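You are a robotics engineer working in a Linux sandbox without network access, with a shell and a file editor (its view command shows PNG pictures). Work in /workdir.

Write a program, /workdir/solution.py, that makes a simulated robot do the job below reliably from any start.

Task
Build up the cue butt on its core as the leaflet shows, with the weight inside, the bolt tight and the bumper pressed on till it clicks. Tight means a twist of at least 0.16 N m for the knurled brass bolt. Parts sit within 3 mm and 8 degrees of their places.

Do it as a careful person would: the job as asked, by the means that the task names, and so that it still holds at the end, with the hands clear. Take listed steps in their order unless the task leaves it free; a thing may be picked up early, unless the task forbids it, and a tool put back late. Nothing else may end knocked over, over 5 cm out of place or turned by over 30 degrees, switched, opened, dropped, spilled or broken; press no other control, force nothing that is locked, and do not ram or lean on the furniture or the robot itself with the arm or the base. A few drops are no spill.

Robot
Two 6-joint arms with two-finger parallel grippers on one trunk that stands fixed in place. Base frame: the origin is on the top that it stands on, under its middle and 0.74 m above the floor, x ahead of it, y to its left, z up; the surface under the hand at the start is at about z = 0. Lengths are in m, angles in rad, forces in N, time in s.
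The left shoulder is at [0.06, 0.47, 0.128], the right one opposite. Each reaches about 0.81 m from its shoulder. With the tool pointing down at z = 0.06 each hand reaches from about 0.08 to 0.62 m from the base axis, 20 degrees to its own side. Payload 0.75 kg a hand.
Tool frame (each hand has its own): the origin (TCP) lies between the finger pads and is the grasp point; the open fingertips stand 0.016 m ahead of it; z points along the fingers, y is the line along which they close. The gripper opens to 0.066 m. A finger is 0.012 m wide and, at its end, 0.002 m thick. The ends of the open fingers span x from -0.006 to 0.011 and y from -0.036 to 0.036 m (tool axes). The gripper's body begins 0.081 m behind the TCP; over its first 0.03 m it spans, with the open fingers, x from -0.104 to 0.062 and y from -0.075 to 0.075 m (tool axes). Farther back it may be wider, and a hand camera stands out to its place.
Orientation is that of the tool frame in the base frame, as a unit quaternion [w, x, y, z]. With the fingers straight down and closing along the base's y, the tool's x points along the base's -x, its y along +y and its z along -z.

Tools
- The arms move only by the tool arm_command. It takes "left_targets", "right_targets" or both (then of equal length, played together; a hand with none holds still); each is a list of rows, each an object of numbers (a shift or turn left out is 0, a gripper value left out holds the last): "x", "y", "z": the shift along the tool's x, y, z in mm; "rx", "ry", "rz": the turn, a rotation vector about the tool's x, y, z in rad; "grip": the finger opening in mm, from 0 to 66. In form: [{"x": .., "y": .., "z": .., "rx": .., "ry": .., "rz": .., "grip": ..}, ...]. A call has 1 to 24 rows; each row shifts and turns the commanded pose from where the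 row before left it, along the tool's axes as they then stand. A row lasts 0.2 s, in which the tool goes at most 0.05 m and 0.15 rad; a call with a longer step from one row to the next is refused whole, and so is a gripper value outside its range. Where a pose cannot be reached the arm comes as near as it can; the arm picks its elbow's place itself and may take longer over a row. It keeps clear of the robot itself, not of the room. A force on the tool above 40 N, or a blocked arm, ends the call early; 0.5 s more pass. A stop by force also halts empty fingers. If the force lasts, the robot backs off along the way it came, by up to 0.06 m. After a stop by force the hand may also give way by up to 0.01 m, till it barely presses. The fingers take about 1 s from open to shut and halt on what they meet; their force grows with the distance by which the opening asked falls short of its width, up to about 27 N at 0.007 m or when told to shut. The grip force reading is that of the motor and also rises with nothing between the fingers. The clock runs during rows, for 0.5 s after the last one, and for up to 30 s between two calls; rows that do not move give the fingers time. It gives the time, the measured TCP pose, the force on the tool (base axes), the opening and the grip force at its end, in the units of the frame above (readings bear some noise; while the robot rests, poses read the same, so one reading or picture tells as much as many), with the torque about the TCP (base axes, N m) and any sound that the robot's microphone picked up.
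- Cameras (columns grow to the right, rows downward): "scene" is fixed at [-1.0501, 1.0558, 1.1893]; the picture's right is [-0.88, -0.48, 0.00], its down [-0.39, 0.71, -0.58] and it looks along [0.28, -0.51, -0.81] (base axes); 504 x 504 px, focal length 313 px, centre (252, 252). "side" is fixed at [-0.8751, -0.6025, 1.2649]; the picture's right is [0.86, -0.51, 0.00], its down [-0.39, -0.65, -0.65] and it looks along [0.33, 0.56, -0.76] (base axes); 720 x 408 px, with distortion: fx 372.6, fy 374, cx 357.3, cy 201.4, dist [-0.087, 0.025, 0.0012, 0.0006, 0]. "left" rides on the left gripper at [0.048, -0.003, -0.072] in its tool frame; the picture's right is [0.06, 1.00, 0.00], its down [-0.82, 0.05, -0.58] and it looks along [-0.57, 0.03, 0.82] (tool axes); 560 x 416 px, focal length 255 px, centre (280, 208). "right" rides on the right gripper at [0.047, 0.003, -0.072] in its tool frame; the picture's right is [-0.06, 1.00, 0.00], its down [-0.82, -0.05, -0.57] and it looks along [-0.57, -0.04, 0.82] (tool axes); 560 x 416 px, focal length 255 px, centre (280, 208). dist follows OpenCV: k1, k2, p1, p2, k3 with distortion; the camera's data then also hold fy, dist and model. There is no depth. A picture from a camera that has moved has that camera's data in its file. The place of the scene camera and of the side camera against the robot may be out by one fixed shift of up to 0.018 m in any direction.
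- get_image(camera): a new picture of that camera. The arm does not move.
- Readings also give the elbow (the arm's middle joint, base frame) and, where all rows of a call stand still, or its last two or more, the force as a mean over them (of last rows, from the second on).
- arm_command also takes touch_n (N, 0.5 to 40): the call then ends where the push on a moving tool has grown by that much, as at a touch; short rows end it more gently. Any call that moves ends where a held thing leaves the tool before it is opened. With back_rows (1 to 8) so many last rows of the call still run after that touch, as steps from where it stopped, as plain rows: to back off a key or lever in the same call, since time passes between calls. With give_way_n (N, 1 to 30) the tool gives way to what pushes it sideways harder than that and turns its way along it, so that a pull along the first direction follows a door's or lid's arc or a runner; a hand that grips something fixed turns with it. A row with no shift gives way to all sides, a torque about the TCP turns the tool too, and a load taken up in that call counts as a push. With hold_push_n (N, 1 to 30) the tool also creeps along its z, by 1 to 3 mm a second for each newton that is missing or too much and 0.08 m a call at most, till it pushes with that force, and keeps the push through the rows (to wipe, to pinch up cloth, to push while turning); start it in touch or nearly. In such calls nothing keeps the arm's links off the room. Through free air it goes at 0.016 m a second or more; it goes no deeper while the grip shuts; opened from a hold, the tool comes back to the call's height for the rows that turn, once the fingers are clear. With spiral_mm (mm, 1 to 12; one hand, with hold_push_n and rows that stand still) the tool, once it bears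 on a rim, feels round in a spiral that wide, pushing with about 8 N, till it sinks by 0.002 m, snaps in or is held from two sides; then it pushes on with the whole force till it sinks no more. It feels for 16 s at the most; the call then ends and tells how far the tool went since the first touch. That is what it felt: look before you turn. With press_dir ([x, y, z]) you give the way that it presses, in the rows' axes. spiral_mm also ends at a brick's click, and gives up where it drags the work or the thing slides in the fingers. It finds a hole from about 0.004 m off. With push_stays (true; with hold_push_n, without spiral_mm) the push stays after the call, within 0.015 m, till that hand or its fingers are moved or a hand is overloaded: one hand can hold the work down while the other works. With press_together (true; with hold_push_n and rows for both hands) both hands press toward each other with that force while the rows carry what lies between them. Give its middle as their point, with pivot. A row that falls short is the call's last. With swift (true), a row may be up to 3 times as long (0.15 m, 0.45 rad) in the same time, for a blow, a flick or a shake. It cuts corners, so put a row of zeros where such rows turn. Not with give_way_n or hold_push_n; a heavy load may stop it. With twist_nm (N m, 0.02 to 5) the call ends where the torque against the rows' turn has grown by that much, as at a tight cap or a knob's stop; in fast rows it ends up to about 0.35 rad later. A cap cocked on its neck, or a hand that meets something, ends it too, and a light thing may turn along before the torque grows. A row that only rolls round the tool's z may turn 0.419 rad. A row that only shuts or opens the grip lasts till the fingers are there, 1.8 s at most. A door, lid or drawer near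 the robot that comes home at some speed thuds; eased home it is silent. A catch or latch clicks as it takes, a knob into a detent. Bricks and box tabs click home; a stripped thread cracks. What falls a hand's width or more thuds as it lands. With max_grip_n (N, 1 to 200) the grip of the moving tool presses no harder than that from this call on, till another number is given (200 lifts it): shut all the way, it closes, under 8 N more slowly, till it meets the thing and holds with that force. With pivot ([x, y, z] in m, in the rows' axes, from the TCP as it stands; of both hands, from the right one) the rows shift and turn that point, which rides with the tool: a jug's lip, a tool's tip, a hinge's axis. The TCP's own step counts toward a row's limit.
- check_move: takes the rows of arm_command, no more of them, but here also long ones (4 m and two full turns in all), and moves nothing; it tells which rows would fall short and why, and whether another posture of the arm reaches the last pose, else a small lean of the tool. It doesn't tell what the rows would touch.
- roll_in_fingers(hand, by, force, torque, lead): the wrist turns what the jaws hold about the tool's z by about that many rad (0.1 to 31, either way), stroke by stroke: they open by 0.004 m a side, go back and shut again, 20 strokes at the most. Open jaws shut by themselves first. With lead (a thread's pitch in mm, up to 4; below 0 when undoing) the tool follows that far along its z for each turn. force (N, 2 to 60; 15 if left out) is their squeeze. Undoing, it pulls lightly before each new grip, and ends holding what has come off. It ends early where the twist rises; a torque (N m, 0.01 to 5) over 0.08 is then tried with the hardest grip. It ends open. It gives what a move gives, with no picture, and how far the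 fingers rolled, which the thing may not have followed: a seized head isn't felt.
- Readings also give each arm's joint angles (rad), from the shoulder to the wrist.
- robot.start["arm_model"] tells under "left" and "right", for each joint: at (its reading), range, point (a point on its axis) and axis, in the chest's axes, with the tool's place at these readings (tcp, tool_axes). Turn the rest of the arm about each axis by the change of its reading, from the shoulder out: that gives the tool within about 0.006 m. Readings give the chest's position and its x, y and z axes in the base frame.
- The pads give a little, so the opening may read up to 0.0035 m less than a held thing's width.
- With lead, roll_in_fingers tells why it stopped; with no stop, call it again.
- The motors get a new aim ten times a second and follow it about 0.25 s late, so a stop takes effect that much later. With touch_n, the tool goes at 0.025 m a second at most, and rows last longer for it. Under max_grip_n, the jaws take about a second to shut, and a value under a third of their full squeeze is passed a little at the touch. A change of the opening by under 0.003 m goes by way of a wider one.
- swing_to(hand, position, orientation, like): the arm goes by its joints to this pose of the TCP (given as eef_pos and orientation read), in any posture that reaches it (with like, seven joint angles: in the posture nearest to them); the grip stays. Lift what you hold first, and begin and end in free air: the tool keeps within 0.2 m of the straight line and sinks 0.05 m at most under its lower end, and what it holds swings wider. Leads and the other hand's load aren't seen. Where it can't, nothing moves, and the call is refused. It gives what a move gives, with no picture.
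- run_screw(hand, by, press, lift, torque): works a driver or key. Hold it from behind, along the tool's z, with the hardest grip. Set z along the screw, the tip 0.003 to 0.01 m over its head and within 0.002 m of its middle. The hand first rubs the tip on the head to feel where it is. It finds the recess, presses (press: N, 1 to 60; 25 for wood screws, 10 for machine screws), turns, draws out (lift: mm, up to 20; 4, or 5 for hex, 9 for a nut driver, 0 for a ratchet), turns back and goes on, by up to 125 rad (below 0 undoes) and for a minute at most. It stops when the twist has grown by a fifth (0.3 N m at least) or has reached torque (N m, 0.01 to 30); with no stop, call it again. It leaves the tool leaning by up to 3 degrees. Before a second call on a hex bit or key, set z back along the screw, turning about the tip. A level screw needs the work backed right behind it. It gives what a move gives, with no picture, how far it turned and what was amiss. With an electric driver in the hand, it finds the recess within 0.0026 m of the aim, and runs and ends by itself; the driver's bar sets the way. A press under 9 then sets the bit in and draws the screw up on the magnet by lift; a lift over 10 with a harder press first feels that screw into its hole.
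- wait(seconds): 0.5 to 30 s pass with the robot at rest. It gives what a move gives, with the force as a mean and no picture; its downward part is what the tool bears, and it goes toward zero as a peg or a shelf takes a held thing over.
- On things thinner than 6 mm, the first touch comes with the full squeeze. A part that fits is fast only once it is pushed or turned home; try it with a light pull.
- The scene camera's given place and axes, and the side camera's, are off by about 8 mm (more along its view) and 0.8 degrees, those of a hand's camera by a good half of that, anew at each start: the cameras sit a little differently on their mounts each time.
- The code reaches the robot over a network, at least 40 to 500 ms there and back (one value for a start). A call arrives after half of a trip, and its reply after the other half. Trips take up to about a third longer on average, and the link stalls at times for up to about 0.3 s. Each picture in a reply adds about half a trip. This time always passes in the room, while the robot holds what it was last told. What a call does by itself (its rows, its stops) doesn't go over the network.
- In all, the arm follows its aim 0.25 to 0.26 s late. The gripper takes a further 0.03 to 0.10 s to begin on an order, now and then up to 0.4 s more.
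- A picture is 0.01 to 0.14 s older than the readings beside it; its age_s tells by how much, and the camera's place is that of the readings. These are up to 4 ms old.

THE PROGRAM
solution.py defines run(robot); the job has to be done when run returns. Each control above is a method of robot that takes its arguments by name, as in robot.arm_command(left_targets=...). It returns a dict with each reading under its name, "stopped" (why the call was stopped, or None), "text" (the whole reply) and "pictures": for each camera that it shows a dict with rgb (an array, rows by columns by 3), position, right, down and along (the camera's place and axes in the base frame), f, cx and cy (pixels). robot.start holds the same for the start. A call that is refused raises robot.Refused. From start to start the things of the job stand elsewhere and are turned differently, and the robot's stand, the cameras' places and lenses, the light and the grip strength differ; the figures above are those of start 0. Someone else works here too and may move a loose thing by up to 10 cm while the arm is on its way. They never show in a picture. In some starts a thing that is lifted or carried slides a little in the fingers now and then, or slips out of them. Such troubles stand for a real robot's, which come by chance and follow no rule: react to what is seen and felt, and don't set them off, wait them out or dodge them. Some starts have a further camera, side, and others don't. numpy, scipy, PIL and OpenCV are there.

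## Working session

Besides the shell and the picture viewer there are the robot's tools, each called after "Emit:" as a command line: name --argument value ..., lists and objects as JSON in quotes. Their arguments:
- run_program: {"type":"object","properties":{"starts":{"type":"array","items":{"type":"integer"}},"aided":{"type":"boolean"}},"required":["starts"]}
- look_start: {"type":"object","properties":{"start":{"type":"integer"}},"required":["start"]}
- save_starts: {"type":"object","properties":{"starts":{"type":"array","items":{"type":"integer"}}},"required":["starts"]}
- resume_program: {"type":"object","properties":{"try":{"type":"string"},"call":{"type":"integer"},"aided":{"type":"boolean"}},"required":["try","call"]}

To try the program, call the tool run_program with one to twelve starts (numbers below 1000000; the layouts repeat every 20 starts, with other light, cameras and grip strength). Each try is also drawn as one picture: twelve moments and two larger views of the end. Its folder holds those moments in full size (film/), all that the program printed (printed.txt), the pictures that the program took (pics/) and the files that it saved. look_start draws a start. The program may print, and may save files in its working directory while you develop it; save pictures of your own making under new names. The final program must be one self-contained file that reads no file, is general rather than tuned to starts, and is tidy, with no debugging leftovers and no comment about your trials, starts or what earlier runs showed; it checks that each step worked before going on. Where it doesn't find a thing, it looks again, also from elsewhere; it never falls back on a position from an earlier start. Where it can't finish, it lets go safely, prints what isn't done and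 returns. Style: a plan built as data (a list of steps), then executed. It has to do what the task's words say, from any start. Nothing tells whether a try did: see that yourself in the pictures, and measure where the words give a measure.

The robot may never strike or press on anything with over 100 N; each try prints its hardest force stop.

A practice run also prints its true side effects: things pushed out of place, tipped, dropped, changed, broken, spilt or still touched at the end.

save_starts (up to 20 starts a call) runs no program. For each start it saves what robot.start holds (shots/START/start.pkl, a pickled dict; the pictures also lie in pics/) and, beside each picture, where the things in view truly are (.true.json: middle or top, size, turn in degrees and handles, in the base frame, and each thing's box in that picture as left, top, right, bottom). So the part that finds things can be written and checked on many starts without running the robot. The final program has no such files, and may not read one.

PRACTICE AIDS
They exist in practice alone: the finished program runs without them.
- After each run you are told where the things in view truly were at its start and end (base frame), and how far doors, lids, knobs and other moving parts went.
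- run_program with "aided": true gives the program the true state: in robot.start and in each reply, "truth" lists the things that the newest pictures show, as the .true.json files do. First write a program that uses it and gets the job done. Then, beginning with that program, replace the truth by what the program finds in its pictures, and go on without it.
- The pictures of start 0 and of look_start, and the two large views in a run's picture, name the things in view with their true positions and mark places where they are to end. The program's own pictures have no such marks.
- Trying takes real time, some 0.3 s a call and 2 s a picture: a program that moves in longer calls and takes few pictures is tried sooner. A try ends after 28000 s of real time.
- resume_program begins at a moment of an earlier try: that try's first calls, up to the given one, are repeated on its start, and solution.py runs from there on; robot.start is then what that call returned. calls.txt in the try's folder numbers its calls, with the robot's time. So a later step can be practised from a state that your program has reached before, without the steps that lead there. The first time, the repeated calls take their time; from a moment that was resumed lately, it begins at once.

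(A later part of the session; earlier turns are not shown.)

Emit:
run_program --starts '[1,3,4,7,8,13,14,15,16,17,18,19]' --aided true

```text
start 1: the program ran to its end; ended at 1786 s after 683 calls; force stops 0; side effects: none; picture: runs/020_start1/film.png
truly, at the start (base frame, m): butt core holder middle [0.187, -0.072, 0.092], turned -98.0 degrees; black ring middle [0.118, 0.055, 0.02], turned -90.0 degrees; checked ring middle [0.118, 0.118, 0.021], turned -90.0 degrees; black ring middle [0.183, 0.055, 0.02], turned -90.0 degrees; brown burl sleeve middle [0.239, 0.249, 0.025], turned 24.0 degrees; black ring middle [0.118, -0.175, 0.02], turned -90.0 degrees; checked ring middle [0.118, -0.238, 0.021], turned -90.0 degrees; black ring middle [0.183, -0.175, 0.02], turned -90.0 degrees; red ring middle [0.183, 0.118, 0.02], turned -90.0 degrees; white butt cap middle [0.276, 0.032, 0.015], turned -68.0 degrees; steel balance weight middle [0.291, 0.082, 0.02], turned -81.0 degrees; rubber bumper middle [0.06, -0.091, 0.014], turned 3.0 degrees
truly, at the end (base frame, m): butt core holder middle [0.194, -0.084, 0.092], turned -110.0 degrees; black ring middle [0.194, -0.085, 0.148], turned 179.0 degrees; checked ring middle [0.193, -0.084, 0.142], turned -2.0 degrees; black ring middle [0.194, -0.084, 0.135], turned -147.0 degrees; brown burl sleeve middle [0.194, -0.085, 0.108], turned -125.0 degrees; black ring middle [0.193, -0.084, 0.067], turned -134.0 degrees; checked ring middle [0.194, -0.085, 0.074], turned 98.0 degrees; black ring middle [0.193, -0.084, 0.08], turned 149.0 degrees; red ring middle [0.193, -0.085, 0.153], turned -46.0 degrees; white butt cap middle [0.193, -0.084, 0.166], turned 122.0 degrees; steel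 balance weight middle [0.194, -0.085, 0.139], turned 18.0 degrees; rubber bumper middle [0.194, -0.084, 0.185], turned 93.0 degrees; blue ring middle [0.138, 0.179, 0.02], turned -90.0 degrees
Setback (screw the bolt tight): the right arm stopped short (stopped in row 4 (right hand): the held thing left the tool; the comman
Done.
wall 3528 cpu 189 calls 683 sim 1785.3

start 3: the program ran to its end; ended at 1480 s after 662 calls; force stops 0; side effects: none; picture: runs/020_start3/film.png
truly, at the start (base frame, m): butt core holder middle [0.075, -0.27, 0.083], turned 178.0 degrees; black ring middle [0.118, 0.205, 0.02], turned -90.0 degrees; checked ring middle [0.118, 0.268, 0.021], turned -90.0 degrees; black ring middle [0.183, 0.205, 0.02], turned -90.0 degrees; brown burl sleeve middle [0.161, 0.047, 0.034], turned 96.0 degrees; black ring middle [0.118, -0.025, 0.02], turned -90.0 degrees; checked ring middle [0.118, -0.088, 0.021], turned -90.0 degrees; black ring middle [0.183, -0.025, 0.02], turned -90.0 degrees; red ring middle [0.183, 0.268, 0.02], turned -90.0 degrees; white butt cap middle [0.238, -0.116, 0.019], turned 167.0 degrees; steel balance weight middle [0.053, 0.182, 0.02], turned 141.0 degrees; knurled brass bolt middle [0.237, 0.086, 0.022], turned -160.0 degrees; rubber bumper middle [0.277, -0.239, 0.009], turned -98.0 degrees; cue butt leaflet middle [0.454, 0.13, 0.133], turned -93.0 degrees; blue ring middle [0.138, 0.331, 0.02], turned -90.0 degrees
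truly, at the end (base frame, m): butt core holder middle [0.077, -0.274, 0.083], turned 172.0 degrees; black ring middle [0.077, -0.274, 0.139], turned 121.0 degrees; checked ring middle [0.077, -0.274, 0.133], turned 167.0 degrees; black ring middle [0.077, -0.274, 0.126], turned 153.0 degrees; brown burl sleeve middle [0.077, -0.274, 0.099], turned -92.0 degrees; black ring middle [0.077, -0.274, 0.058], turned -73.0 degrees; checked ring middle [0.077, -0.274, 0.065], turned -54.0 degrees; black ring middle [0.077, -0.274, 0.071], turned -100.0 degrees; red ring middle [0.077, -0.274, 0.144], turned 165.0 degrees; white butt cap middle [0.077, -0.274, 0.157], turned 35.0 degrees; steel balance weight middle [0.181, -0.412, 0.005], turned 4.0 degrees; knurled brass bolt middle [0.077, -0.274, 0.166], turned -76.0 degrees; rubber bumper middle [0.077, -0.274, 0.176], turned 179.0 degrees; blue ring middle [0.138, 0.331, 0.02], turned -90.0 degrees
Done.
wall 2823 cpu 182 calls 662 sim 1479.8

start 4: the program ran to its end; ended at 1749 s after 772 calls; force stops 0; side effects: none; picture: runs/020_start4/film.png
truly, at the start (base frame, m): butt core holder middle [0.203, -0.01, 0.092], turned -90.0 degrees; black ring middle [0.168, 0.105, 0.02], turned -90.0 degrees; checked ring middle [0.168, 0.168, 0.021], turned -90.0 degrees; black ring middle [0.233, 0.105, 0.02], turned -90.0 degrees; brown burl sleeve middle [0.056, 0.099, 0.025], turned 73.0 degrees; black ring middle [0.168, -0.125, 0.02], turned -90.0 degrees; checked ring middle [0.168, -0.188, 0.021], turned -90.0 degrees; black ring middle [0.233, -0.125, 0.02], turned -90.0 degrees; red ring middle [0.233, 0.168, 0.02], turned -90.0 degrees; white butt cap middle [0.323, -0.238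, 0.015], turned -116.0 degrees; steel balance weight middle [0.261, -0.351, 0.02], turned 107.0 degrees; knurled brass bolt middle [0.302, -0.33, 0.013], turned -142.0 degrees; rubber bumper middle [0.353, -0.039, 0.011], turned 40.0 degrees; cue butt board middle [0.218, -0.01, 0.013], turned -90.0 degrees; cue butt leaflet middle [0.466, 0.107, 0.133], turned -91.0 degrees
truly, at the end (base frame, m): butt core holder middle [0.178, 0.006, 0.092], turned -121.0 degrees; black ring middle [0.178, 0.007, 0.067], turned -27.0 degrees; checked ring middle [0.178, 0.007, 0.074], turned -57.0 degrees; black ring middle [0.179, 0.006, 0.08], turned -106.0 degrees; brown burl sleeve middle [0.178, 0.007, 0.108], turned -31.0 degrees; black ring middle [0.178, 0.006, 0.135], turned 137.0 degrees; checked ring middle [0.178, 0.007, 0.142], turned -93.0 degrees; black ring middle [0.178, 0.007, 0.148], turned -83.0 degrees; red ring middle [0.178, 0.006, 0.153], turned -156.0 degrees; white butt cap middle [0.178, 0.006, 0.166], turned -158.0 degrees; steel balance weight middle [0.178, 0.006, 0.139], turned -112.0 degrees; knurled brass bolt middle [0.178, 0.006, 0.175], turned -38.0 degrees; rubber bumper middle [0.178, 0.006, 0.185], turned 111.0 degrees
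Done.
wall 3488 cpu 245 calls 772 sim 1749.5

start 7: the program ran to its end; ended at 4559 s after 1543 calls; force stops 19, the hardest at 68 N; side effects: none; picture: runs/020_start7/film.png
truly, at the start (base frame, m): butt core holder middle [0.153, 0.09, 0.092], turned -90.0 degrees; black ring middle [0.118, 0.205, 0.02], turned -90.0 degrees; checked ring middle [0.118, 0.268, 0.021], turned -90.0 degrees; black ring middle [0.183, 0.205, 0.02], turned -90.0 degrees; brown burl sleeve middle [0.185, 0.336, 0.034], turned 66.0 degrees; black ring middle [0.118, -0.025, 0.02], turned -90.0 degrees; checked ring middle [0.118, -0.088, 0.021], turned -90.0 degrees; black ring middle [0.183, -0.025, 0.02], turned -90.0 degrees; red ring middle [0.183, 0.268, 0.02], turned -90.0 degrees; white butt cap middle [0.091, -0.236, 0.01], turned -6.0 degrees; steel balance weight middle [-0.074, -0.025, 0.02], turned 175.0 degrees; knurled brass bolt middle [0.058, -0.125, 0.013], turned -147.0 degrees; rubber bumper middle [0.27, -0.173, 0.014], turned 44.0 degrees; cue butt leaflet middle [0.422, 0.131, 0.133], turned -99.0 degrees; cue butt board middle [0.168, 0.09, 0.013], turned -90.0 degrees
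truly, at the end (base frame, m): butt core holder middle [0.152, 0.096, 0.092], turned -93.0 degrees; black ring middle [0.152, 0.095, 0.08], turned -41.0 degrees; checked ring middle [0.152, 0.096, 0.142], turned -39.0 degrees; black ring middle [0.152, 0.096, 0.067], turned -109.0 degrees; brown burl sleeve middle [0.152, 0.096, 0.108], turned 111.0 degrees; black ring middle [0.152, 0.096, 0.148], turned -122.0 degrees; checked ring middle [0.152, 0.095, 0.074], turned 92.0 degrees; black ring middle [0.152, 0.096, 0.135], turned -6.0 degrees; red ring middle [0.152, 0.096, 0.153], turned -7.0 degrees; white butt cap middle [0.152, 0.096, 0.166], turned -153.0 degrees; steel balance weight middle [0.152, 0.096, 0.139], turned 138.0 degrees; knurled brass bolt middle [0.152, 0.096, 0.175], turned 48.0 degrees; rubber bumper middle [0.152, 0.096, 0.185], turned 115.0 degrees; cue butt leaflet middle [0.422, 0.131, 0.133], turned -99.0 degrees
Setback (lower the weight into the core): the weight was not found
Setback (screw the bolt tight): the left arm stopped short (stopped in row 4 (left hand): the held thing left the tool; the commande
Setback (press the bumper on): the right arm cannot follow a straight line there
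Setback (press the bumper on): the bumper did not click
Setback (press the bumper on): the bumper did not click
Setback (press the bumper on): the bumper did not click
Setback (press the bumper on): the right arm cannot follow a straight line there
Setback (press the bumper on): the bumper is no longer where it was
Done.
wall 6247 cpu 766 calls 1543 sim 4559.1

start 8: the program ran to its end; ended at 1921 s after 645 calls; force stops 0; side effects: bs sleeve on the floor; picture: runs/020_start8/film.png
truly, at the start (base frame, m): butt core holder middle [0.308, 0.039, 0.092], turned -92.0 degrees; black ring middle [0.277, 0.156, 0.02], turned -92.0 degrees; checked ring middle [0.28, 0.219, 0.021], turned -92.0 degrees; black ring middle [0.342, 0.153, 0.02], turned -92.0 degrees; brown burl sleeve middle [0.389, 0.344, 0.016], turned -1.0 degrees; black ring middle [0.269, -0.074, 0.02], turned -92.0 degrees; checked ring middle [0.267, -0.137, 0.021], turned -92.0 degrees; black ring middle [0.334, -0.077, 0.02], turned -92.0 degrees; red ring middle [0.345, 0.216, 0.02], turned -92.0 degrees; white butt cap middle [0.085, -0.065, 0.01], turned 13.0 degrees; steel balance weight middle [0.143, 0.086, 0.02], turned 94.0 degrees; knurled brass bolt middle [0.403, -0.269, 0.013], turned 115.0 degrees; rubber bumper middle [0.39, -0.105, 0.019], turned -118.0 degrees; cue butt board middle [0.323, 0.039, 0.013], turned -92.0 degrees; blue ring middle [0.302, 0.281, 0.02], turned -92.0 degrees; cue butt leaflet middle [0.58, 0.045, 0.133], turned -97.0 degrees
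truly, at the end (base frame, m): butt core holder middle [0.309, 0.04, 0.092], turned -92.0 degrees; black ring middle [0.309, 0.04, 0.067], turned -161.0 degrees; checked ring middle [0.309, 0.04, 0.074], turned 43.0 degrees; black ring middle [0.309, 0.04, 0.08], turned -55.0 degrees; brown burl sleeve middle [-0.349, -0.083, -0.724], turned -105.0 degrees; black ring middle [0.309, 0.04, 0.085], turned -175.0 degrees; checked ring middle [0.309, 0.04, 0.092], turned 26.0 degrees; black ring middle [0.309, 0.039, 0.098], turned 74.0 degrees; red ring middle [0.309, 0.039, 0.103], turned -91.0 degrees; white butt cap middle [0.309, 0.04, 0.115], turned 71.0 degrees; steel balance weight middle [0.062, 0.139, 0.02], turned -54.0 degrees; knurled brass bolt middle [0.403, -0.269, 0.013], turned 115.0 degrees; rubber bumper middle [0.39, -0.105, 0.019], turned -118.0 degrees; blue ring middle [0.302, 0.281, 0.02], turned -92.0 degrees
Setback (slide part 4, a sleeve, onto the core): the left arm stopped short (stopped in row 15 (left hand): the held thing left the tool; the command
Setback (lower the weight into the core): the top of the core was not made out
Setback (lower the weight into the core): the top of the core was not made out
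Setback (lower the weight into the core): the top of the core was not made out
Setback (lower the weight into the core): the top of the core was not made out
Setback (lower the weight into the core): the top of the core was not made out
Setback (lower the weight into the core): the top of the core was not made out
Setback (lower the weight into the core): the top of the core was not made out
Setback (lower the weight into the core): the top of the core was not made out
Not done: lower the weight into the core; stand the bolt in the core; screw the bolt tight; press the bumper on; take the hands away
wall 2898 cpu 471 calls 645 sim 1921.2

start 13: the program ran to its end; ended at 7048 s after 2027 calls; force stops 0; side effects: none; picture: runs/020_start13/film.png
truly, at the start (base frame, m): butt core holder middle [0.303, 0.04, 0.092], turned -90.0 degrees; black ring middle [0.268, 0.155, 0.02], turned -90.0 degrees; checked ring middle [0.268, 0.218, 0.021], turned -90.0 degrees; black ring middle [0.333, 0.155, 0.02], turned -90.0 degrees; brown burl sleeve middle [0.138, 0.05, 0.025], turned -158.0 degrees; black ring middle [0.268, -0.075, 0.02], turned -90.0 degrees; checked ring middle [0.268, -0.138, 0.021], turned -90.0 degrees; black ring middle [0.333, -0.075, 0.02], turned -90.0 degrees; red ring middle [0.333, 0.218, 0.02], turned -90.0 degrees; white butt cap middle [0.202, 0.025, 0.01], turned 17.0 degrees; steel balance weight middle [0.436, 0.0, 0.005], turned 90.0 degrees; knurled brass bolt middle [0.201, -0.118, 0.013], turned 48.0 degrees; rubber bumper middle [0.314, -0.282, 0.009], turned -143.0 degrees; cue butt board middle [0.318, 0.04, 0.013], turned -90.0 degrees; blue ring middle [0.288, 0.281, 0.02], turned -90.0 degrees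; cue butt leaflet middle [0.576, 0.133, 0.133], turned -80.0 degrees
truly, at the end (base frame, m): butt core holder middle [0.303, 0.04, 0.092], turned -90.0 degrees; black ring middle [0.303, 0.04, 0.067], turned -74.0 degrees; checked ring middle [0.303, 0.04, 0.074], turned 178.0 degrees; black ring middle [0.303, 0.04, 0.08], turned 176.0 degrees; brown burl sleeve middle [0.303, 0.04, 0.108], turned -94.0 degrees; black ring middle [0.302, 0.04, 0.135], turned -178.0 degrees; checked ring middle [0.303, 0.04, 0.141], turned 47.0 degrees; black ring middle [0.303, 0.04, 0.148], turned 168.0 degrees; red ring middle [0.303, 0.04, 0.153], turned 174.0 degrees; white butt cap middle [0.303, 0.04, 0.165], turned 99.0 degrees; steel balance weight middle [0.303, 0.04, 0.139], turned 64.0 degrees; knurled brass bolt middle [0.201, -0.118, 0.013], turned 48.0 degrees; rubber bumper middle [0.314, -0.282, 0.009], turned -143.0 degrees; blue ring middle [0.288, 0.281, 0.02], turned -90.0 degrees
Setback (lower the weight into the core): the weight has stuck on its way
Setback (lower the weight into the core): the weight cannot be reached where it is
Setback (lower the weight into the core): the weight was not found
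Setback (lower the weight into the core): the weight was not found
Setback (lower the weight into the core): the weight was not found
Setback (lower the weight into the core): the weight was not found
Setback (lower the weight into the core): the weight was not found
Setback (lower the weight into the core): the weight was not found
Not done: lower the weight into the core; stand the bolt in the core; screw the bolt tight; press the bumper on; take the hands away
wall 7735 cpu 1381 calls 2027 sim 7047.9

start 14: the program ran to its end; ended at 3427 s after 1540 calls; force stops 0; side effects: none; picture: runs/020_start14/film.png
truly, at the start (base frame, m): butt core holder middle [0.303, 0.04, 0.092], turned -90.0 degrees; black ring middle [0.268, 0.155, 0.02], turned -90.0 degrees; checked ring middle [0.268, 0.218, 0.021], turned -90.0 degrees; black ring middle [0.333, 0.155, 0.02], turned -90.0 degrees; brown burl sleeve middle [0.401, 0.082, 0.034], turned 45.0 degrees; black ring middle [0.268, -0.075, 0.02], turned -90.0 degrees; checked ring middle [0.268, -0.138, 0.021], turned -90.0 degrees; black ring middle [0.333, -0.075, 0.02], turned -90.0 degrees; red ring middle [0.333, 0.218, 0.02], turned -90.0 degrees; white butt cap middle [0.344, -0.24, 0.015], turned 179.0 degrees; steel balance weight middle [0.436, -0.134, 0.005], turned 90.0 degrees; knurled brass bolt middle [0.424, -0.207, 0.013], turned -147.0 degrees; rubber bumper middle [0.152, -0.245, 0.009], turned 127.0 degrees; cue butt board middle [0.318, 0.04, 0.013], turned -90.0 degrees; blue ring middle [0.288, 0.281, 0.02], turned -90.0 degrees; cue butt leaflet middle [0.595, 0.012, 0.133], turned -90.0 degrees
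truly, at the end (base frame, m): butt core holder middle [0.283, 0.046, 0.092], turned -109.0 degrees; checked ring middle [0.283, 0.046, 0.074], turned -23.0 degrees; black ring middle [0.283, 0.046, 0.08], turned 39.0 degrees; brown burl sleeve middle [0.283, 0.045, 0.108], turned -120.0 degrees; black ring middle [0.283, 0.046, 0.135], turned 174.0 degrees; checked ring middle [0.283, 0.046, 0.142], turned 40.0 degrees; black ring middle [0.284, 0.046, 0.148], turned 86.0 degrees; red ring middle [0.284, 0.046, 0.153], turned 38.0 degrees; white butt cap middle [0.284, 0.046, 0.166], turned 98.0 degrees; knurled brass bolt middle [0.283, 0.046, 0.175], turned 140.0 degrees; rubber bumper middle [0.152, -0.245, 0.009], turned 127.0 degrees; blue ring middle [0.287, 0.284, 0.02], turned -90.0 degrees
Setback (lower the weight into the core): the weight is no longer where it was
Setback (lower the weight into the core): the weight is no longer where it was
Setback (lower the weight into the core): the weight was not found
Setback (screw the bolt tight): the left arm stopped short (stopped in row 4 (left hand): the held thing left the tool; the commande
Setback (screw the bolt tight): the bolt's head was not made out
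Setback (screw the bolt tight): the bolt does not come tight
Setback (screw the bolt tight): the bolt does not come tight
Setback (screw the bolt tight): the left arm stopped short (stopped in row 2 (left hand): the held thing left the tool; the commande
Setback (screw the bolt tight): the bolt does not come tight
Setback (screw the bolt tight): the bolt does not come tight
Setback (screw the bolt tight): the left arm stopped short (stopped in row 5 (left hand): the held thing left the tool; the commande
Not done: screw the bolt tight; press the bumper on; take the hands away
wall 4879 cpu 431 calls 1540 sim 3426.7

start 15: the program ran to its end; ended at 5351 s after 1751 calls; force stops 0; side effects: none; picture: runs/020_start15/film.png
truly, at the start (base frame, m): butt core holder middle [0.303, 0.04, 0.092], turned -90.0 degrees; black ring middle [0.268, 0.155, 0.02], turned -90.0 degrees; checked ring middle [0.268, 0.218, 0.021], turned -90.0 degrees; black ring middle [0.333, 0.155, 0.02], turned -90.0 degrees; brown burl sleeve middle [0.544, 0.319, 0.025], turned -159.0 degrees; black ring middle [0.268, -0.075, 0.02], turned -90.0 degrees; checked ring middle [0.268, -0.138, 0.021], turned -90.0 degrees; black ring middle [0.333, -0.075, 0.02], turned -90.0 degrees; red ring middle [0.333, 0.218, 0.02], turned -90.0 degrees; white butt cap middle [0.421, 0.117, 0.016], turned -180.0 degrees; steel balance weight middle [0.378, -0.048, 0.029], turned -105.0 degrees; rubber bumper middle [0.15, -0.008, 0.009], turned -167.0 degrees; cue butt board middle [0.318, 0.04, 0.013], turned -90.0 degrees; blue ring middle [0.288, 0.281, 0.02], turned -90.0 degrees; cue butt leaflet middle [0.597, 0.035, 0.133], turned -82.0 degrees
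truly, at the end (base frame, m): butt core holder middle [0.303, 0.039, 0.092], turned -90.0 degrees; black ring middle [0.303, 0.04, 0.067], turned 39.0 degrees; checked ring middle [0.303, 0.04, 0.074], turned 39.0 degrees; black ring middle [0.303, 0.04, 0.08], turned -2.0 degrees; brown burl sleeve middle [0.303, 0.039, 0.108], turned -179.0 degrees; black ring middle [0.303, 0.039, 0.135], turned -179.0 degrees; checked ring middle [0.303, 0.039, 0.141], turned 43.0 degrees; black ring middle [0.303, 0.04, 0.148], turned 108.0 degrees; red ring middle [0.303, 0.04, 0.153], turned -99.0 degrees; white butt cap middle [0.303, 0.04, 0.165], turned 56.0 degrees; steel balance weight middle [0.303, 0.04, 0.139], turned -168.0 degrees; knurled brass bolt middle [0.245, -0.276, 0.013], turned -179.0 degrees; rubber bumper middle [0.15, -0.008, 0.009], turned -167.0 degrees; blue ring middle [0.288, 0.281, 0.02], turned -90.0 degrees; cue butt board middle [0.318, 0.04, 0.013], turned -90.0 degrees
Setback (slide part 9, a cap, onto the core): the cap is no longer where it was
Setback (lower the weight into the core): the weight has stuck on its way
Setback (lower the weight into the core): the weight cannot be reached where it is
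Setback (lower the weight into the core): the weight was not found
Setback (lower the weight into the core): the weight was not found
Setback (lower the weight into the core): the weight was not found
Setback (lower the weight into the core): the weight was not found
Setback (lower the weight into the core): the weight was not found
Setback (lower the weight into the core): the weight was not found
Not done: lower the weight into the core; stand the bolt in the core; screw the bolt tight; press the bumper on; take the hands away
wall 6524 cpu 1387 calls 1751 sim 5350.6

start 16: the program ran to its end; ended at 2371 s after 1290 calls; force stops 0; side effects: none; picture: runs/020_start16/film.png
truly, at the start (base frame, m): butt core holder middle [0.203, -0.06, 0.092], turned -90.0 degrees; black ring middle [0.168, 0.055, 0.02], turned -90.0 degrees; black ring middle [0.233, 0.055, 0.02], turned -90.0 degrees; brown burl sleeve middle [0.354, 0.019, 0.015], turned -177.0 degrees; black ring middle [0.168, -0.175, 0.02], turned -90.0 degrees; checked ring middle [0.168, -0.238, 0.021], turned -90.0 degrees; black ring middle [0.233, -0.175, 0.02], turned -90.0 degrees; red ring middle [0.233, 0.118, 0.02], turned -90.0 degrees; white butt cap middle [0.114, -0.204, 0.016], turned -59.0 degrees; knurled brass bolt middle [0.285, -0.393, 0.013], turned 106.0 degrees; rubber bumper middle [0.294, -0.34, 0.014], turned -50.0 degrees; cue butt board middle [0.218, -0.06, 0.013], turned -90.0 degrees; cue butt leaflet middle [0.5, -0.074, 0.133], turned -93.0 degrees
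truly, at the end (base frame, m): butt core holder middle [0.207, -0.07, 0.092], turned -98.0 degrees; black ring middle [0.207, -0.07, 0.135], turned 24.0 degrees; checked ring middle [0.207, -0.07, 0.142], turned 116.0 degrees; black ring middle [0.207, -0.07, 0.148], turned -140.0 degrees; brown burl sleeve middle [0.207, -0.07, 0.108], turned 16.0 degrees; black ring middle [0.207, -0.07, 0.08], turned 91.0 degrees; checked ring middle [0.207, -0.07, 0.074], turned -170.0 degrees; black ring middle [0.207, -0.07, 0.067], turned 114.0 degrees; red ring middle [0.207, -0.07, 0.153], turned 119.0 degrees; white butt cap middle [0.207, -0.07, 0.166], turned 97.0 degrees; steel balance weight middle [0.207, -0.071, 0.139], turned -112.0 degrees; knurled brass bolt middle [0.207, -0.07, 0.175], turned 135.0 degrees; rubber bumper middle [0.294, -0.342, 0.015], turned -51.0 degrees
Setback (screw the bolt tight): the right arm stopped short (stopped in row 4 (right hand): the held thing left the tool; the comman
Setback (screw the bolt tight): the right arm stopped short (stopped in row 4 (right hand): the held thing left the tool; the comman
Setback (screw the bolt tight): the bolt does not come tight
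Setback (screw the bolt tight): the bolt does not come tight
Setback (screw the bolt tight): the bolt does not come tight
Setback (screw the bolt tight): the bolt does not come tight
Setback (screw the bolt tight): the bolt does not come tight
Setback (screw the bolt tight): the bolt does not come tight
Not done: screw the bolt tight; press the bumper on; take the hands away
wall 3696 cpu 192 calls 1290 sim 2371.4

start 17: the program ran to its end; ended at 1486 s after 632 calls; force stops 0; side effects: none; picture: runs/020_start17/film.png
truly, at the start (base frame, m): butt core holder middle [0.203, -0.01, 0.092], turned -90.0 degrees; black ring middle [0.168, 0.105, 0.02], turned -90.0 degrees; checked ring middle [0.168, 0.168, 0.021], turned -90.0 degrees; black ring middle [0.233, 0.105, 0.02], turned -90.0 degrees; brown burl sleeve middle [0.284, 0.328, 0.025], turned 114.0 degrees; black ring middle [0.168, -0.125, 0.02], turned -90.0 degrees; checked ring middle [0.168, -0.188, 0.021], turned -90.0 degrees; black ring middle [0.233, -0.125, 0.02], turned -90.0 degrees; red ring middle [0.233, 0.168, 0.02], turned -90.0 degrees; white butt cap middle [0.061, -0.13, 0.01], turned -100.0 degrees; steel balance weight middle [0.149, -0.09, 0.029], turned 80.0 degrees; knurled brass bolt middle [0.218, -0.317, 0.013], turned 58.0 degrees; rubber bumper middle [0.329, 0.036, 0.013], turned 103.0 degrees; cue butt leaflet middle [0.492, 0.045, 0.133], turned -96.0 degrees; cue butt board middle [0.218, -0.01, 0.013], turned -90.0 degrees
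truly, at the end (base frame, m): butt core holder middle [0.196, 0.004, 0.092], turned -107.0 degrees; black ring middle [0.197, 0.004, 0.067], turned -23.0 degrees; checked ring middle [0.196, 0.004, 0.074], turned 96.0 degrees; black ring middle [0.197, 0.004, 0.08], turned -47.0 degrees; brown burl sleeve middle [0.196, 0.003, 0.108], turned -164.0 degrees; black ring middle [0.197, 0.004, 0.148], turned 157.0 degrees; checked ring middle [0.197, 0.004, 0.142], turned 128.0 degrees; black ring middle [0.197, 0.004, 0.135], turned 177.0 degrees; red ring middle [0.196, 0.004, 0.153], turned -100.0 degrees; white butt cap middle [0.196, 0.003, 0.166], turned -11.0 degrees; steel balance weight middle [0.196, 0.004, 0.139], turned 152.0 degrees; knurled brass bolt middle [0.196, 0.004, 0.175], turned 167.0 degrees; rubber bumper middle [0.196, 0.004, 0.185], turned -52.0 degrees; blue ring middle [0.187, 0.234, 0.02], turned -90.0 degrees
Done.
wall 3122 cpu 178 calls 632 sim 1486.1

start 18: the program ran to its end; ended at 2937 s after 1137 calls; force stops 0; side effects: none; picture: runs/020_start18/film.png
truly, at the start (base frame, m): butt core holder middle [0.303, 0.04, 0.092], turned -90.0 degrees; black ring middle [0.268, 0.155, 0.02], turned -90.0 degrees; checked ring middle [0.268, 0.218, 0.021], turned -90.0 degrees; black ring middle [0.333, 0.155, 0.02], turned -90.0 degrees; brown burl sleeve middle [0.148, 0.138, 0.025], turned -175.0 degrees; black ring middle [0.268, -0.075, 0.02], turned -90.0 degrees; checked ring middle [0.268, -0.138, 0.021], turned -90.0 degrees; black ring middle [0.333, -0.075, 0.02], turned -90.0 degrees; red ring middle [0.333, 0.218, 0.02], turned -90.0 degrees; white butt cap middle [0.188, -0.002, 0.01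], turned -140.0 degrees; steel balance weight middle [0.108, -0.077, 0.02], turned -101.0 degrees; knurled brass bolt middle [0.432, -0.191, 0.012], turned -90.0 degrees; rubber bumper middle [0.449, -0.254, 0.009], turned -174.0 degrees; cue butt board middle [0.318, 0.04, 0.013], turned -90.0 degrees; blue ring middle [0.288, 0.281, 0.02], turned -90.0 degrees; cue butt leaflet middle [0.561, 0.044, 0.133], turned -88.0 degrees
truly, at the end (base frame, m): butt core holder middle [0.274, 0.056, 0.092], turned -136.0 degrees; black ring middle [0.274, 0.056, 0.067], turned -122.0 degrees; checked ring middle [0.275, 0.056, 0.074], turned -170.0 degrees; black ring middle [0.274, 0.056, 0.08], turned -121.0 degrees; brown burl sleeve middle [0.274, 0.056, 0.108], turned 164.0 degrees; black ring middle [0.274, 0.056, 0.135], turned 131.0 degrees; checked ring middle [0.274, 0.056, 0.142], turned -4.0 degrees; black ring middle [0.274, 0.056, 0.148], turned 117.0 degrees; red ring middle [0.274, 0.056, 0.153], turned -167.0 degrees; white butt cap middle [0.274, 0.056, 0.166], turned 166.0 degrees; steel balance weight middle [0.274, 0.057, 0.139], turned -102.0 degrees; knurled brass bolt middle [0.274, 0.056, 0.175], turned -176.0 degrees; rubber bumper middle [0.449, -0.254, 0.009], turned -174.0 degrees; blue ring middle [0.287, 0.284, 0.02], turned -90.0 degrees
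Setback (stand the bolt in the core): the bolt is no longer where it was
Setback (stand the bolt in the core): the bolt is no longer where it was
Setback (stand the bolt in the core): the bolt was not found
Setback (screw the bolt tight): the left arm stopped short (stopped in row 4 (left hand): the held thing left the tool; the commande
Setback (screw the bolt tight): the bolt's head was not made out
Setback (screw the bolt tight): the left arm stopped short (stopped in row 2 (left hand): the held thing left the tool; the commande
Setback (screw the bolt tight): the left arm stopped short (stopped in row 6 (left hand): the held thing left the tool; the commande
Setback (screw the bolt tight): the left arm stopped short (stopped in row 5 (left hand): the held thing left the tool; the commande
Setback (screw the bolt tight): the left arm stopped short (stopped in row 5 (left hand): the held thing left the tool; the commande
Setback (screw the bolt tight): the left arm stopped short (stopped in row 2 (left hand): the held thing left the tool; the commande
Setback (screw the bolt tight): the left arm stopped short (stopped in row 4 (left hand): the held thing left the tool; the commande
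Not done: screw the bolt tight; press the bumper on; take the hands away
wall 4797 cpu 698 calls 1137 sim 2937.2

start 19: the program ran to its end; ended at 6539 s after 2151 calls; force stops 95, the hardest at 79 N; side effects: none; picture: runs/020_start19/film.png
truly, at the start (base frame, m): butt core holder middle [0.203, -0.01, 0.092], turned -90.0 degrees; checked ring middle [0.168, 0.168, 0.021], turned -90.0 degrees; brown burl sleeve middle [0.347, 0.154, 0.016], turned 97.0 degrees; black ring middle [0.233, -0.125, 0.02], turned -90.0 degrees; white butt cap middle [0.351, -0.319, 0.01], turned 14.0 degrees; steel balance weight middle [0.302, -0.195, 0.029], turned 29.0 degrees; knurled brass bolt middle [0.32, -0.093, 0.013], turned -55.0 degrees; rubber bumper middle [0.085, -0.025, 0.009], turned 63.0 degrees; cue butt leaflet middle [0.472, 0.009, 0.133], turned -94.0 degrees; cue butt board middle [0.218, -0.01, 0.013], turned -90.0 degrees
truly, at the end (base frame, m): butt core holder middle [0.203, -0.01, 0.092], turned -90.0 degrees; black ring middle [0.203, -0.01, 0.067], turned -36.0 degrees; checked ring middle [0.203, -0.01, 0.074], turned -66.0 degrees; black ring middle [0.203, -0.01, 0.08], turned -75.0 degrees; brown burl sleeve middle [0.203, -0.011, 0.108], turned -177.0 degrees; black ring middle [0.203, -0.011, 0.135], turned -53.0 degrees; checked ring middle [0.203, -0.011, 0.141], turned -53.0 degrees; black ring middle [0.203, -0.01, 0.148], turned -29.0 degrees; red ring middle [0.203, -0.01, 0.153], turned -119.0 degrees; white butt cap middle [0.203, -0.01, 0.165], turned 65.0 degrees; rubber bumper middle [0.085, -0.025, 0.009], turned 63.0 degrees; cue butt board middle [0.218, -0.01, 0.013], turned -90.0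 degrees; blue ring middle [0.188, 0.231, 0.02], turned -90.0 degrees
Setback (lower the weight into the core): the weight has stuck on its way
Setback (lower the weight into the core): the weight cannot be reached where it is
Setback (lower the weight into the core): the weight was not found
Setback (lower the weight into the core): the weight was not found
Setback (lower the weight into the core): the fingers missed the weight
Setback (lower the weight into the core): the weight was not found
Setback (lower the weight into the core): the weight was not found
Setback (lower the weight into the core): the weight was not found
Not done: lower the weight into the core; stand the bolt in the core; screw the bolt tight; press the bumper on; take the hands away
wall 7618 cpu 1532 calls 2151 sim 6538.5
```

```bash
cd /workdir; ls runs | tail -14; for s in 1 3 4 17 16 18; do echo "== $s"; grep "twists\|stroke\|SETBACK" runs/020_start$s/notes.txt | cut -c1-250 | head -${N:-24}; done
```

```text
019_start4
019_start7
020_start1
020_start13
020_start14
020_start15
020_start16
020_start17
020_start18
020_start19
020_start3
020_start4
020_start7
020_start8
== 1
444 stroke gap 6.59 (0.64 86) off [0.3 -1.9 27.9] idle 0.10 true[0 0 -4]T0 hy-98
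457 twists 0.04 0.01 -0.02 0.02 0.02 0.05 0.05 [191.1 -69.8 198.4] 22.30 28.50
462 stroke gap 6.44 (0.71 115) off [-0.4 -2.0 -5.8] idle 0.12 true[0 0 -5]T0 hy-98
476 twists 0.01 0.08 0.04 0.05 0.04 0.04 0.05 [190.8 -71.3 201.8] 22.60 29.30
481 stroke gap 5.23 (0.68 107) off [-0.2 -0.2 1.5] idle 0.07 true[0 0 -7]T0 hy-99
489 twists 0.05 0.03 0.10 0.05 0.03 0.04 0.05 [190.5 -72.0 202.3] 22.50 29.40
494 stroke gap 4.59 (0.63 105) off [0.2 -0.5 2.8] idle 0.11 true[0 0 -8]T0 hy-99
505 twists 0.04 0.04 0.05 -0.02 0.01 0.04 0.07 [190.8 -72.4 198.6] 22.70 29.70
510 stroke gap 3.36 (0.68 110) off [-1.6 -1.4 -0.3] idle 0.11 true[0 0 -9]T0 hy-99
529 twists 0.02 0.01 0.02 0.03 0.04 0.01 0.04 0.02 0.00 0.04 0.06 0.03 0.01 0.03 0.05 0.00 0.04 0.05 [190.1 -71.1 197.9] 22.50 29.70
534 stroke gap 1.75 (0.64 109) off [-1.8 -0.0 1.5] idle 0.14 true[0 0 -10]T0 hy-99
553 twists 0.01 0.02 0.02 0.01 0.04 0.02 0.03 0.01 0.01 0.03 0.03 0.00 0.04 0.01 0.06 0.05 0.03 0.03 [190.4 -72.3 198.7] 22.60 29.40
558 stroke gap 0.73 (0.67 108) off [-1.6 -0.2 2.3] idle 0.10 true[0 0 -11]T0 hy-99
577 twists 0.06 0.04 0.05 0.05 0.05 0.03 0.01 0.01 0.03 0.04 0.02 0.03 0.02 0.04 0.00 0.05 -0.01 -0.03 [190.2 -71.7 198.4] 22.50 27.50
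582 stroke gap -0.90 (0.70 105) off [-1.9 -0.0 3.8] idle 0.15 true[0 0 -13]T0 hy-99
608 SETBACK screw the bolt tight Setback('the right arm stopped short (stopped in row 4 (right hand): the held thing left the tool; the commanded pose is now the measured one)')
617 stroke gap 3.72 (0.27 84) off [1.2 8.9 31.9] idle 0.12 true[0 0 -13]T0 hy-109
644 twists 0.15 0.12 0.09 0.14 0.10 0.12 0.09 0.18 0.11 0.18 0.11 0.16 0.12 0.13 0.15 0.14 0.12 0.14 0.13 0.14 0.19 0.19 0.16 [194.0 -81.4 195.2] 22.70 30.50
649 stroke gap 1.89 (0.42 115) off [2.3 0.7 -3.9] idle 0.11 true[0 0 -13]T0 hy-110
== 3
437 stroke gap 7.22 (0.67 89) off [3.3 0.4 28.5] idle 0.11 true[0 0 -4]T0 hy178
451 twists 0.03 -0.01 0.01 -0.01 -0.04 -0.01 0.04 [75.4 -266.5 192.2] 22.60 29.60
456 stroke gap 6.18 (0.66 114) off [-0.4 -0.5 -1.3] idle 0.08 true[0 0 -5]T0 hy178
464 twists 0.01 -0.01 0.01 0.01 -0.01 0.01 0.01 [77.3 -269.2 190.8] 22.50 29.10
469 stroke gap 4.83 (0.67 114) off [0.2 2.5 -0.6] idle 0.07 true[0 0 -7]T0 hy175
482 twists 0.03 0.05 -0.06 0.01 0.06 0.01 0.05 [77.1 -269.0 188.5] 22.60 30.00
487 stroke gap 3.99 (0.65 114) off [-0.7 -0.7 -2.5] idle 0.11 true[0 0 -8]T0 hy175
506 twists 0.04 0.02 0.01 0.01 -0.09 0.05 0.05 0.04 0.04 0.01 -0.01 0.05 0.01 0.05 0.07 0.05 0.04 0.02 [77.1 -268.8 187.1] 22.50 29.10
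511 stroke gap 3.02 (0.65 114) off [0.0 -0.8 -2.0] idle 0.07 true[0 0 -9]T0 hy175
530 twists 0.06 0.02 0.06 0.06 0.06 -0.03 0.01 0.03 0.03 0.07 0.02 0.02 0.04 0.05 0.02 0.04 -0.10 0.03 [77.8 -269.4 186.7] 22.30 29.80
535 stroke gap 1.20 (0.70 114) off [-0.7 -0.5 -0.4] idle 0.04 true[0 0 -10]T0 hy175
554 twists 0.02 0.02 0.05 0.01 0.01 0.03 0.03 0.01 0.02 -0.04 0.02 0.03 0.04 0.03 0.05 -0.12 0.01 0.07 [78.2 -271.3 186.4] 22.10 29.10
559 stroke gap -0.03 (0.70 112) off [-1.3 1.4 1.1] idle 0.05 true[0 0 -11]T0 hy172
578 twists 0.01 0.05 0.03 0.03 0.04 0.04 0.04 0.03 0.06 0.07 0.04 0.02 0.04 0.03 0.09 -0.01 0.04 0.02 [77.6 -270.4 186.5] 22.60 27.30
583 stroke gap -1.35 (0.71 110) off [-1.6 0.7 2.3] idle 0.02 true[0 0 -13]T0 hy172
607 twists 0.07 0.07 0.02 0.05 0.05 0.05 0.06 0.04 0.03 0.08 0.07 0.13 0.12 0.19 0.14 0.16 -0.01 0.18 0.11 0.19 0.17 0.16 0.17 [76.8 -269.5 187.6] 22.70 29.20
612 stroke gap -2.20 (0.68 107) off [-1.6 0.5 3.4] idle 0.10 true[0 0 -13]T0 hy172
627 twists 0.22 0.08 0.16 0.10 0.25 0.17 0.16 [79.5 -273.2 183.6] 22.70 30.10
631 stroke gap -2.15 (0.67 114) off [0.0 -1.0 -2.0] idle 0.09 true[0 0 -13]T0 hy172
== 4
438 stroke gap 6.53 (0.66 94) off [-0.4 4.3 27.1] idle 0.08 true[0 0 -4]T0 hy-90
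452 twists 0.04 0.05 0.06 0.02 0.02 0.03 0.02 [200.7 -6.9 201.6] 22.40 24.00
457 stroke gap 6.17 (0.70 116) off [0.2 -0.7 1.1] idle 0.09 true[0 0 -5]T0 hy-92
465 twists 0.05 0.03 0.06 0.04 0.01 0.05 0.02 [199.4 -6.0 202.3] 22.50 25.10
470 stroke gap 5.39 (0.69 113) off [-0.6 0.0 3.2] idle 0.08 true[0 0 -7]T0 hy-93
482 twists 0.06 0.03 0.03 0.03 0.04 0.04 0.11 [193.5 -2.7 199.6] 22.50 25.60
487 stroke gap 3.93 (0.69 118) off [-1.7 0.3 -0.1] idle 0.07 true[0 0 -8]T0 hy-101
506 twists 0.05 0.04 0.03 0.04 0.03 0.04 0.03 -0.02 0.05 0.04 0.04 0.04 0.05 0.06 0.04 0.01 0.08 0.04 [196.1 -4.3 198.7] 22.60 24.10
511 stroke gap 3.09 (0.67 112) off [-1.2 1.1 3.0] idle 0.09 true[0 0 -9]T0 hy-101
536 twists 0.02 0.03 0.04 0.07 0.02 0.03 0.05 -0.02 0.03 -0.01 0.05 0.04 0.01 0.07 0.04 0.06 0.04 -0.01 [189.2 0.1 198.3] 22.70 25.80
541 stroke gap 1.50 (0.68 111) off [-0.8 3.0 3.9] idle 0.10 true[0 0 -10]T0 hy-107
568 twists 0.10 0.05 0.01 0.05 0.08 0.04 0.06 0.05 0.08 0.01 0.02 0.04 0.04 0.05 0.04 -0.00 0.02 0.06 [186.4 2.5 197.9] 22.60 24.50
573 stroke gap 0.11 (0.67 109) off [-2.0 -0.9 5.6] idle 0.09 true[0 0 -11]T0 hy-109
596 twists 0.04 0.04 0.06 0.03 -0.01 0.02 -0.04 0.03 0.00 -0.04 0.02 -0.01 0.04 0.06 0.03 0.02 0.04 0.03 [185.2 3.4 196.5] 22.50 22.50
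601 stroke gap -0.98 (0.70 116) off [-0.6 -1.2 2.2] idle 0.08 true[0 0 -13]T0 hy-111
625 twists 0.06 0.03 0.04 0.07 0.02 0.04 0.07 0.03 0.06 0.08 0.14 0.12 0.12 0.19 0.15 -0.00 0.15 0.07 0.15 0.07 0.17 0.06 0.18 [186.0 3.2 197.2] 22.40 25.30
630 stroke gap -1.76 (0.70 110) off [-2.0 0.7 4.9] idle 0.13 true[0 0 -13]T0 hy-113
651 twists 0.15 0.13 0.22 0.17 0.08 0.14 0.10 0.12 0.18 0.07 0.18 0.17 0.17 0.19 [179.9 5.4 195.9] 22.60 24.20
655 stroke gap -2.09 (0.67 115) off [-2.7 2.3 1.8] idle 0.11 true[0 0 -13]T0 hy-121
== 17
401 stroke gap 6.14 (0.64 98) off [-7.5 2.3 21.9] idle 0.08 true[0 0 -4]T0 hy-90
413 twists 0.03 0.05 0.05 0.02 0.03 0.05 0.03 [198.3 -7.8 201.7] 22.50 22.80
418 stroke gap 5.43 (0.64 121) off [-0.7 -0.5 1.3] idle 0.10 true[0 0 -5]T0 hy-94
426 twists 0.03 0.01 0.05 0.02 0.04 0.04 0.01 [198.8 -7.6 202.5] 22.50 23.30
431 stroke gap 4.87 (0.53 116) off [-0.8 0.8 3.7] idle 0.13 true[0 0 -7]T0 hy-94
445 twists 0.06 0.02 0.06 0.05 0.02 0.01 0.00 [197.7 -5.9 201.2] 23.00 23.60
450 stroke gap 3.43 (0.62 116) off [0.4 -1.8 2.9] idle 0.10 true[0 0 -8]T0 hy-94
477 twists 0.02 0.07 0.03 0.04 0.03 0.03 0.04 0.00 0.01 0.03 0.04 0.02 0.04 0.03 0.01 0.07 0.03 0.05 [196.8 -4.9 199.2] 22.80 23.20
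482 stroke gap 2.11 (0.63 118) off [-0.2 -1.9 3.2] idle 0.08 true[0 0 -9]T0 hy-95
505 twists 0.08 0.05 0.04 0.07 0.03 0.04 0.06 0.00 0.03 0.03 0.03 0.03 -0.03 0.03 0.05 0.06 0.00 0.05 [196.0 -2.6 199.4] 22.90 23.70
510 stroke gap 0.53 (0.64 113) off [-0.2 -3.3 5.1] idle 0.14 true[0 0 -10]T0 hy-94
533 twists 0.04 0.04 -0.06 0.03 0.07 0.03 0.07 0.05 0.05 0.07 -0.02 0.03 0.03 0.01 -0.01 0.04 0.05 0.02 [196.0 -1.8 196.8] 22.20 22.70
538 stroke gap -0.62 (0.62 118) off [-1.5 -1.2 1.4] idle 0.12 true[0 0 -11]T0 hy-94
557 twists 0.04 0.01 0.05 0.04 -0.01 0.03 0.02 0.04 0.02 0.04 0.01 0.04 0.05 0.05 0.05 0.07 0.04 0.05 [195.1 -1.0 196.8] 22.70 23.60
562 stroke gap -1.83 (0.67 112) off [-2.0 -0.2 6.6] idle 0.12 true[0 0 -13]T0 hy-95
593 twists 0.03 0.06 0.02 0.03 0.03 0.05 0.01 0.03 0.03 0.05 0.14 0.14 0.16 0.27 0.16 0.16 0.20 0.12 0.19 0.10 0.19 0.17 0.18 0.20 0.18 [195.3 3.8 196.8] 22.70 23.20
598 stroke gap -2.30 (0.65 116) off [-3.8 -0.5 4.5] idle 0.09 true[0 0 -13]T0 hy-107
== 16
420 stroke gap 7.71 (0.59 90) off [-2.2 -1.8 28.3] idle 0.10 true[0 0 -4]T0 hy-90
434 twists 0.00 -0.01 0.03 0.02 0.02 0.02 0.03 [203.7 -59.7 203.2] 22.70 21.90
439 stroke gap 6.82 (0.67 109) off [-0.4 -2.0 2.0] idle 0.05 true[0 0 -5]T0 hy-90
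447 twists 0.05 0.03 0.04 0.04 0.04 0.02 0.03 [203.2 -59.6 204.0] 22.80 21.70
452 stroke gap 5.64 (0.69 106) off [-0.6 -0.5 4.0] idle 0.08 true[0 0 -7]T0 hy-90
464 twists -0.01 0.00 0.05 0.03 -0.02 0.05 0.02 [203.2 -60.1 201.4] 22.80 21.80
469 stroke gap 4.62 (0.68 110) off [-0.3 -2.0 2.0] idle 0.06 true[0 0 -8]T0 hy-90
477 twists 0.03 0.03 0.01 0.02 0.00 0.01 0.03 [203.5 -62.3 202.0] 22.80 21.50
482 stroke gap 3.27 (0.65 107) off [-0.8 -1.9 3.5] idle 0.13 true[0 0 -9]T0 hy-91
505 twists 0.01 0.05 0.02 0.04 0.01 0.07 0.06 0.04 0.04 0.00 0.04 0.02 0.07 0.05 0.04 0.04 -0.01 0.03 [202.8 -63.3 199.0] 22.50 21.40
510 stroke gap 2.08 (0.64 108) off [0.5 -2.1 2.6] idle 0.10 true[0 0 -10]T0 hy-90
533 twists -0.01 0.05 -0.01 0.02 0.06 0.03 0.03 0.06 0.03 0.03 0.04 0.03 0.02 0.01 0.02 0.05 0.00 0.00 [202.8 -63.3 196.7] 22.90 21.90
538 stroke gap 1.18 (0.63 114) off [-1.2 -1.9 -1.3] idle 0.09 true[0 0 -11]T0 hy-90
557 twists 0.03 -0.02 0.00 0.03 0.01 0.04 0.02 0.03 0.03 -0.01 0.01 0.04 -0.02 0.00 0.00 0.02 0.00 0.00 [202.7 -63.6 194.8] 23.00 21.00
562 stroke gap 0.16 (0.64 113) off [-1.7 -0.6 -1.4] idle 0.07 true[0 0 -13]T0 hy-90
584 SETBACK screw the bolt tight Setback('the right arm stopped short (stopped in row 4 (right hand): the held thing left the tool; the commanded pose is now the measured one)')
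593 stroke gap 1.22 (0.60 84) off [2.1 4.5 37.7] idle 0.08 true[0 0 -13]T0 hy-97
622 SETBACK screw the bolt tight Setback('the right arm stopped short (stopped in row 4 (right hand): the held thing left the tool; the commanded pose is now the measured one)')
631 stroke gap 10.04 (0.41 91) off [3.9 1.4 25.0] idle 0.08 true[0 0 -13]T0 hy-98
640 stroke gap 10.55 (0.38 111) off [2.6 -1.5 -0.3] idle 0.06 true[0 0 -13]T0 hy-98
650 stroke gap 10.54 (0.42 110) off [1.0 -2.1 0.3] idle 0.09 true[0 0 -13]T0 hy-98
655 stroke gap 10.44 (0.42 109) off [-0.0 -1.9 1.0] idle 0.08 true[0 0 -13]T0 hy-98
660 stroke gap 10.57 (0.41 108) off [0.3 -3.0 1.8] idle 0.09 true[0 0 -13]T0 hy-98
669 stroke gap 9.80 (0.43 110) off [-0.5 -0.7 -0.4] idle 0.08 true[0 0 -13]T0 hy-98
== 18
489 SETBACK stand the bolt in the core Setback('the bolt is no longer where it was')
510 SETBACK stand the bolt in the core Setback('the bolt is no longer where it was')
675 SETBACK stand the bolt in the core Setback('the bolt was not found')
721 stroke gap 6.68 (0.76 98) off [0.8 0.5 29.6] idle 0.11 true[0 0 -4]T0 hy-90
734 twists 0.05 0.05 0.01 0.02 0.01 0.05 0.03 [298.7 40.2 203.3] 22.50 18.60
739 stroke gap 5.92 (0.75 122) off [-1.3 -0.1 1.3] idle 0.07 true[0 0 -5]T0 hy-92
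747 twists 0.00 0.05 0.08 0.06 0.03 0.01 0.04 [299.1 40.5 203.1] 22.90 18.80
752 stroke gap 4.45 (0.69 113) off [-1.3 0.2 7.4] idle 0.14 true[0 0 -7]T0 hy-92
768 twists 0.06 0.06 0.07 0.00 0.05 0.03 0.01 [295.7 40.9 201.3] 22.70 19.10
773 stroke gap 3.31 (0.73 121) off [-0.4 -0.8 4.5] idle 0.12 true[0 0 -8]T0 hy-93
795 twists 0.03 0.03 0.04 0.03 -0.00 0.04 -0.01 0.02 0.06 0.01 0.04 0.03 0.04 0.05 0.03 0.04 0.03 0.01 [295.0 41.1 197.8] 23.00 19.40
800 stroke gap 2.11 (0.76 122) off [-1.5 -0.3 1.5] idle 0.10 true[0 0 -9]T0 hy-95
819 twists 0.06 0.03 0.03 0.00 0.06 0.00 0.05 0.05 0.04 0.06 0.01 0.03 0.04 0.03 0.04 0.01 0.03 0.04 [295.3 41.7 199.6] 22.90 19.30
824 stroke gap 0.68 (0.70 119) off [-0.2 -1.4 5.6] idle 0.13 true[0 0 -10]T0 hy-95
846 twists 0.01 0.07 -0.00 0.04 0.03 0.01 0.02 0.01 0.05 0.05 0.03 0.02 0.03 0.05 0.05 0.07 0.01 -0.00 [293.4 42.9 197.5] 22.60 17.90
851 stroke gap -0.09 (0.68 121) off [-1.4 -1.5 3.1] idle 0.10 true[0 0 -11]T0 hy-96
876 twists 0.05 0.03 0.06 0.02 0.04 -0.01 0.02 -0.02 0.00 0.05 0.02 0.00 0.00 0.03 0.04 0.05 0.03 0.03 [290.9 44.1 197.4] 22.80 18.60
881 stroke gap -1.44 (0.67 121) off [-1.5 -1.9 3.4] idle 0.13 true[0 0 -13]T0 hy-97
908 twists 0.03 0.05 0.04 0.02 0.03 0.08 0.03 0.05 0.05 0.10 0.08 0.14 0.11 0.09 0.09 0.16 0.10 0.17 0.10 0.17 [291.9 47.5 196.3] 22.40 18.90
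913 stroke gap -2.66 (0.74 119) off [-3.1 1.0 5.0] idle 0.14 true[0 0 -13]T0 hy-111
934 SETBACK screw the bolt tight Setback('the left arm stopped short (stopped in row 4 (left hand): the held thing left the tool; the commanded pose is now the measured one)')
943 SETBACK screw the bolt tight Setback("the bolt's head was not made out")
965 stroke gap 7.61 (0.40 99) off [6.8 -0.3 26.7] idle 0.13 true[0 0 -13]T0 hy-135
974 stroke gap 7.75 (0.35 121) off [2.8 -3.6 2.7] idle 0.09 true[0 0 -13]T0 hy-135
```

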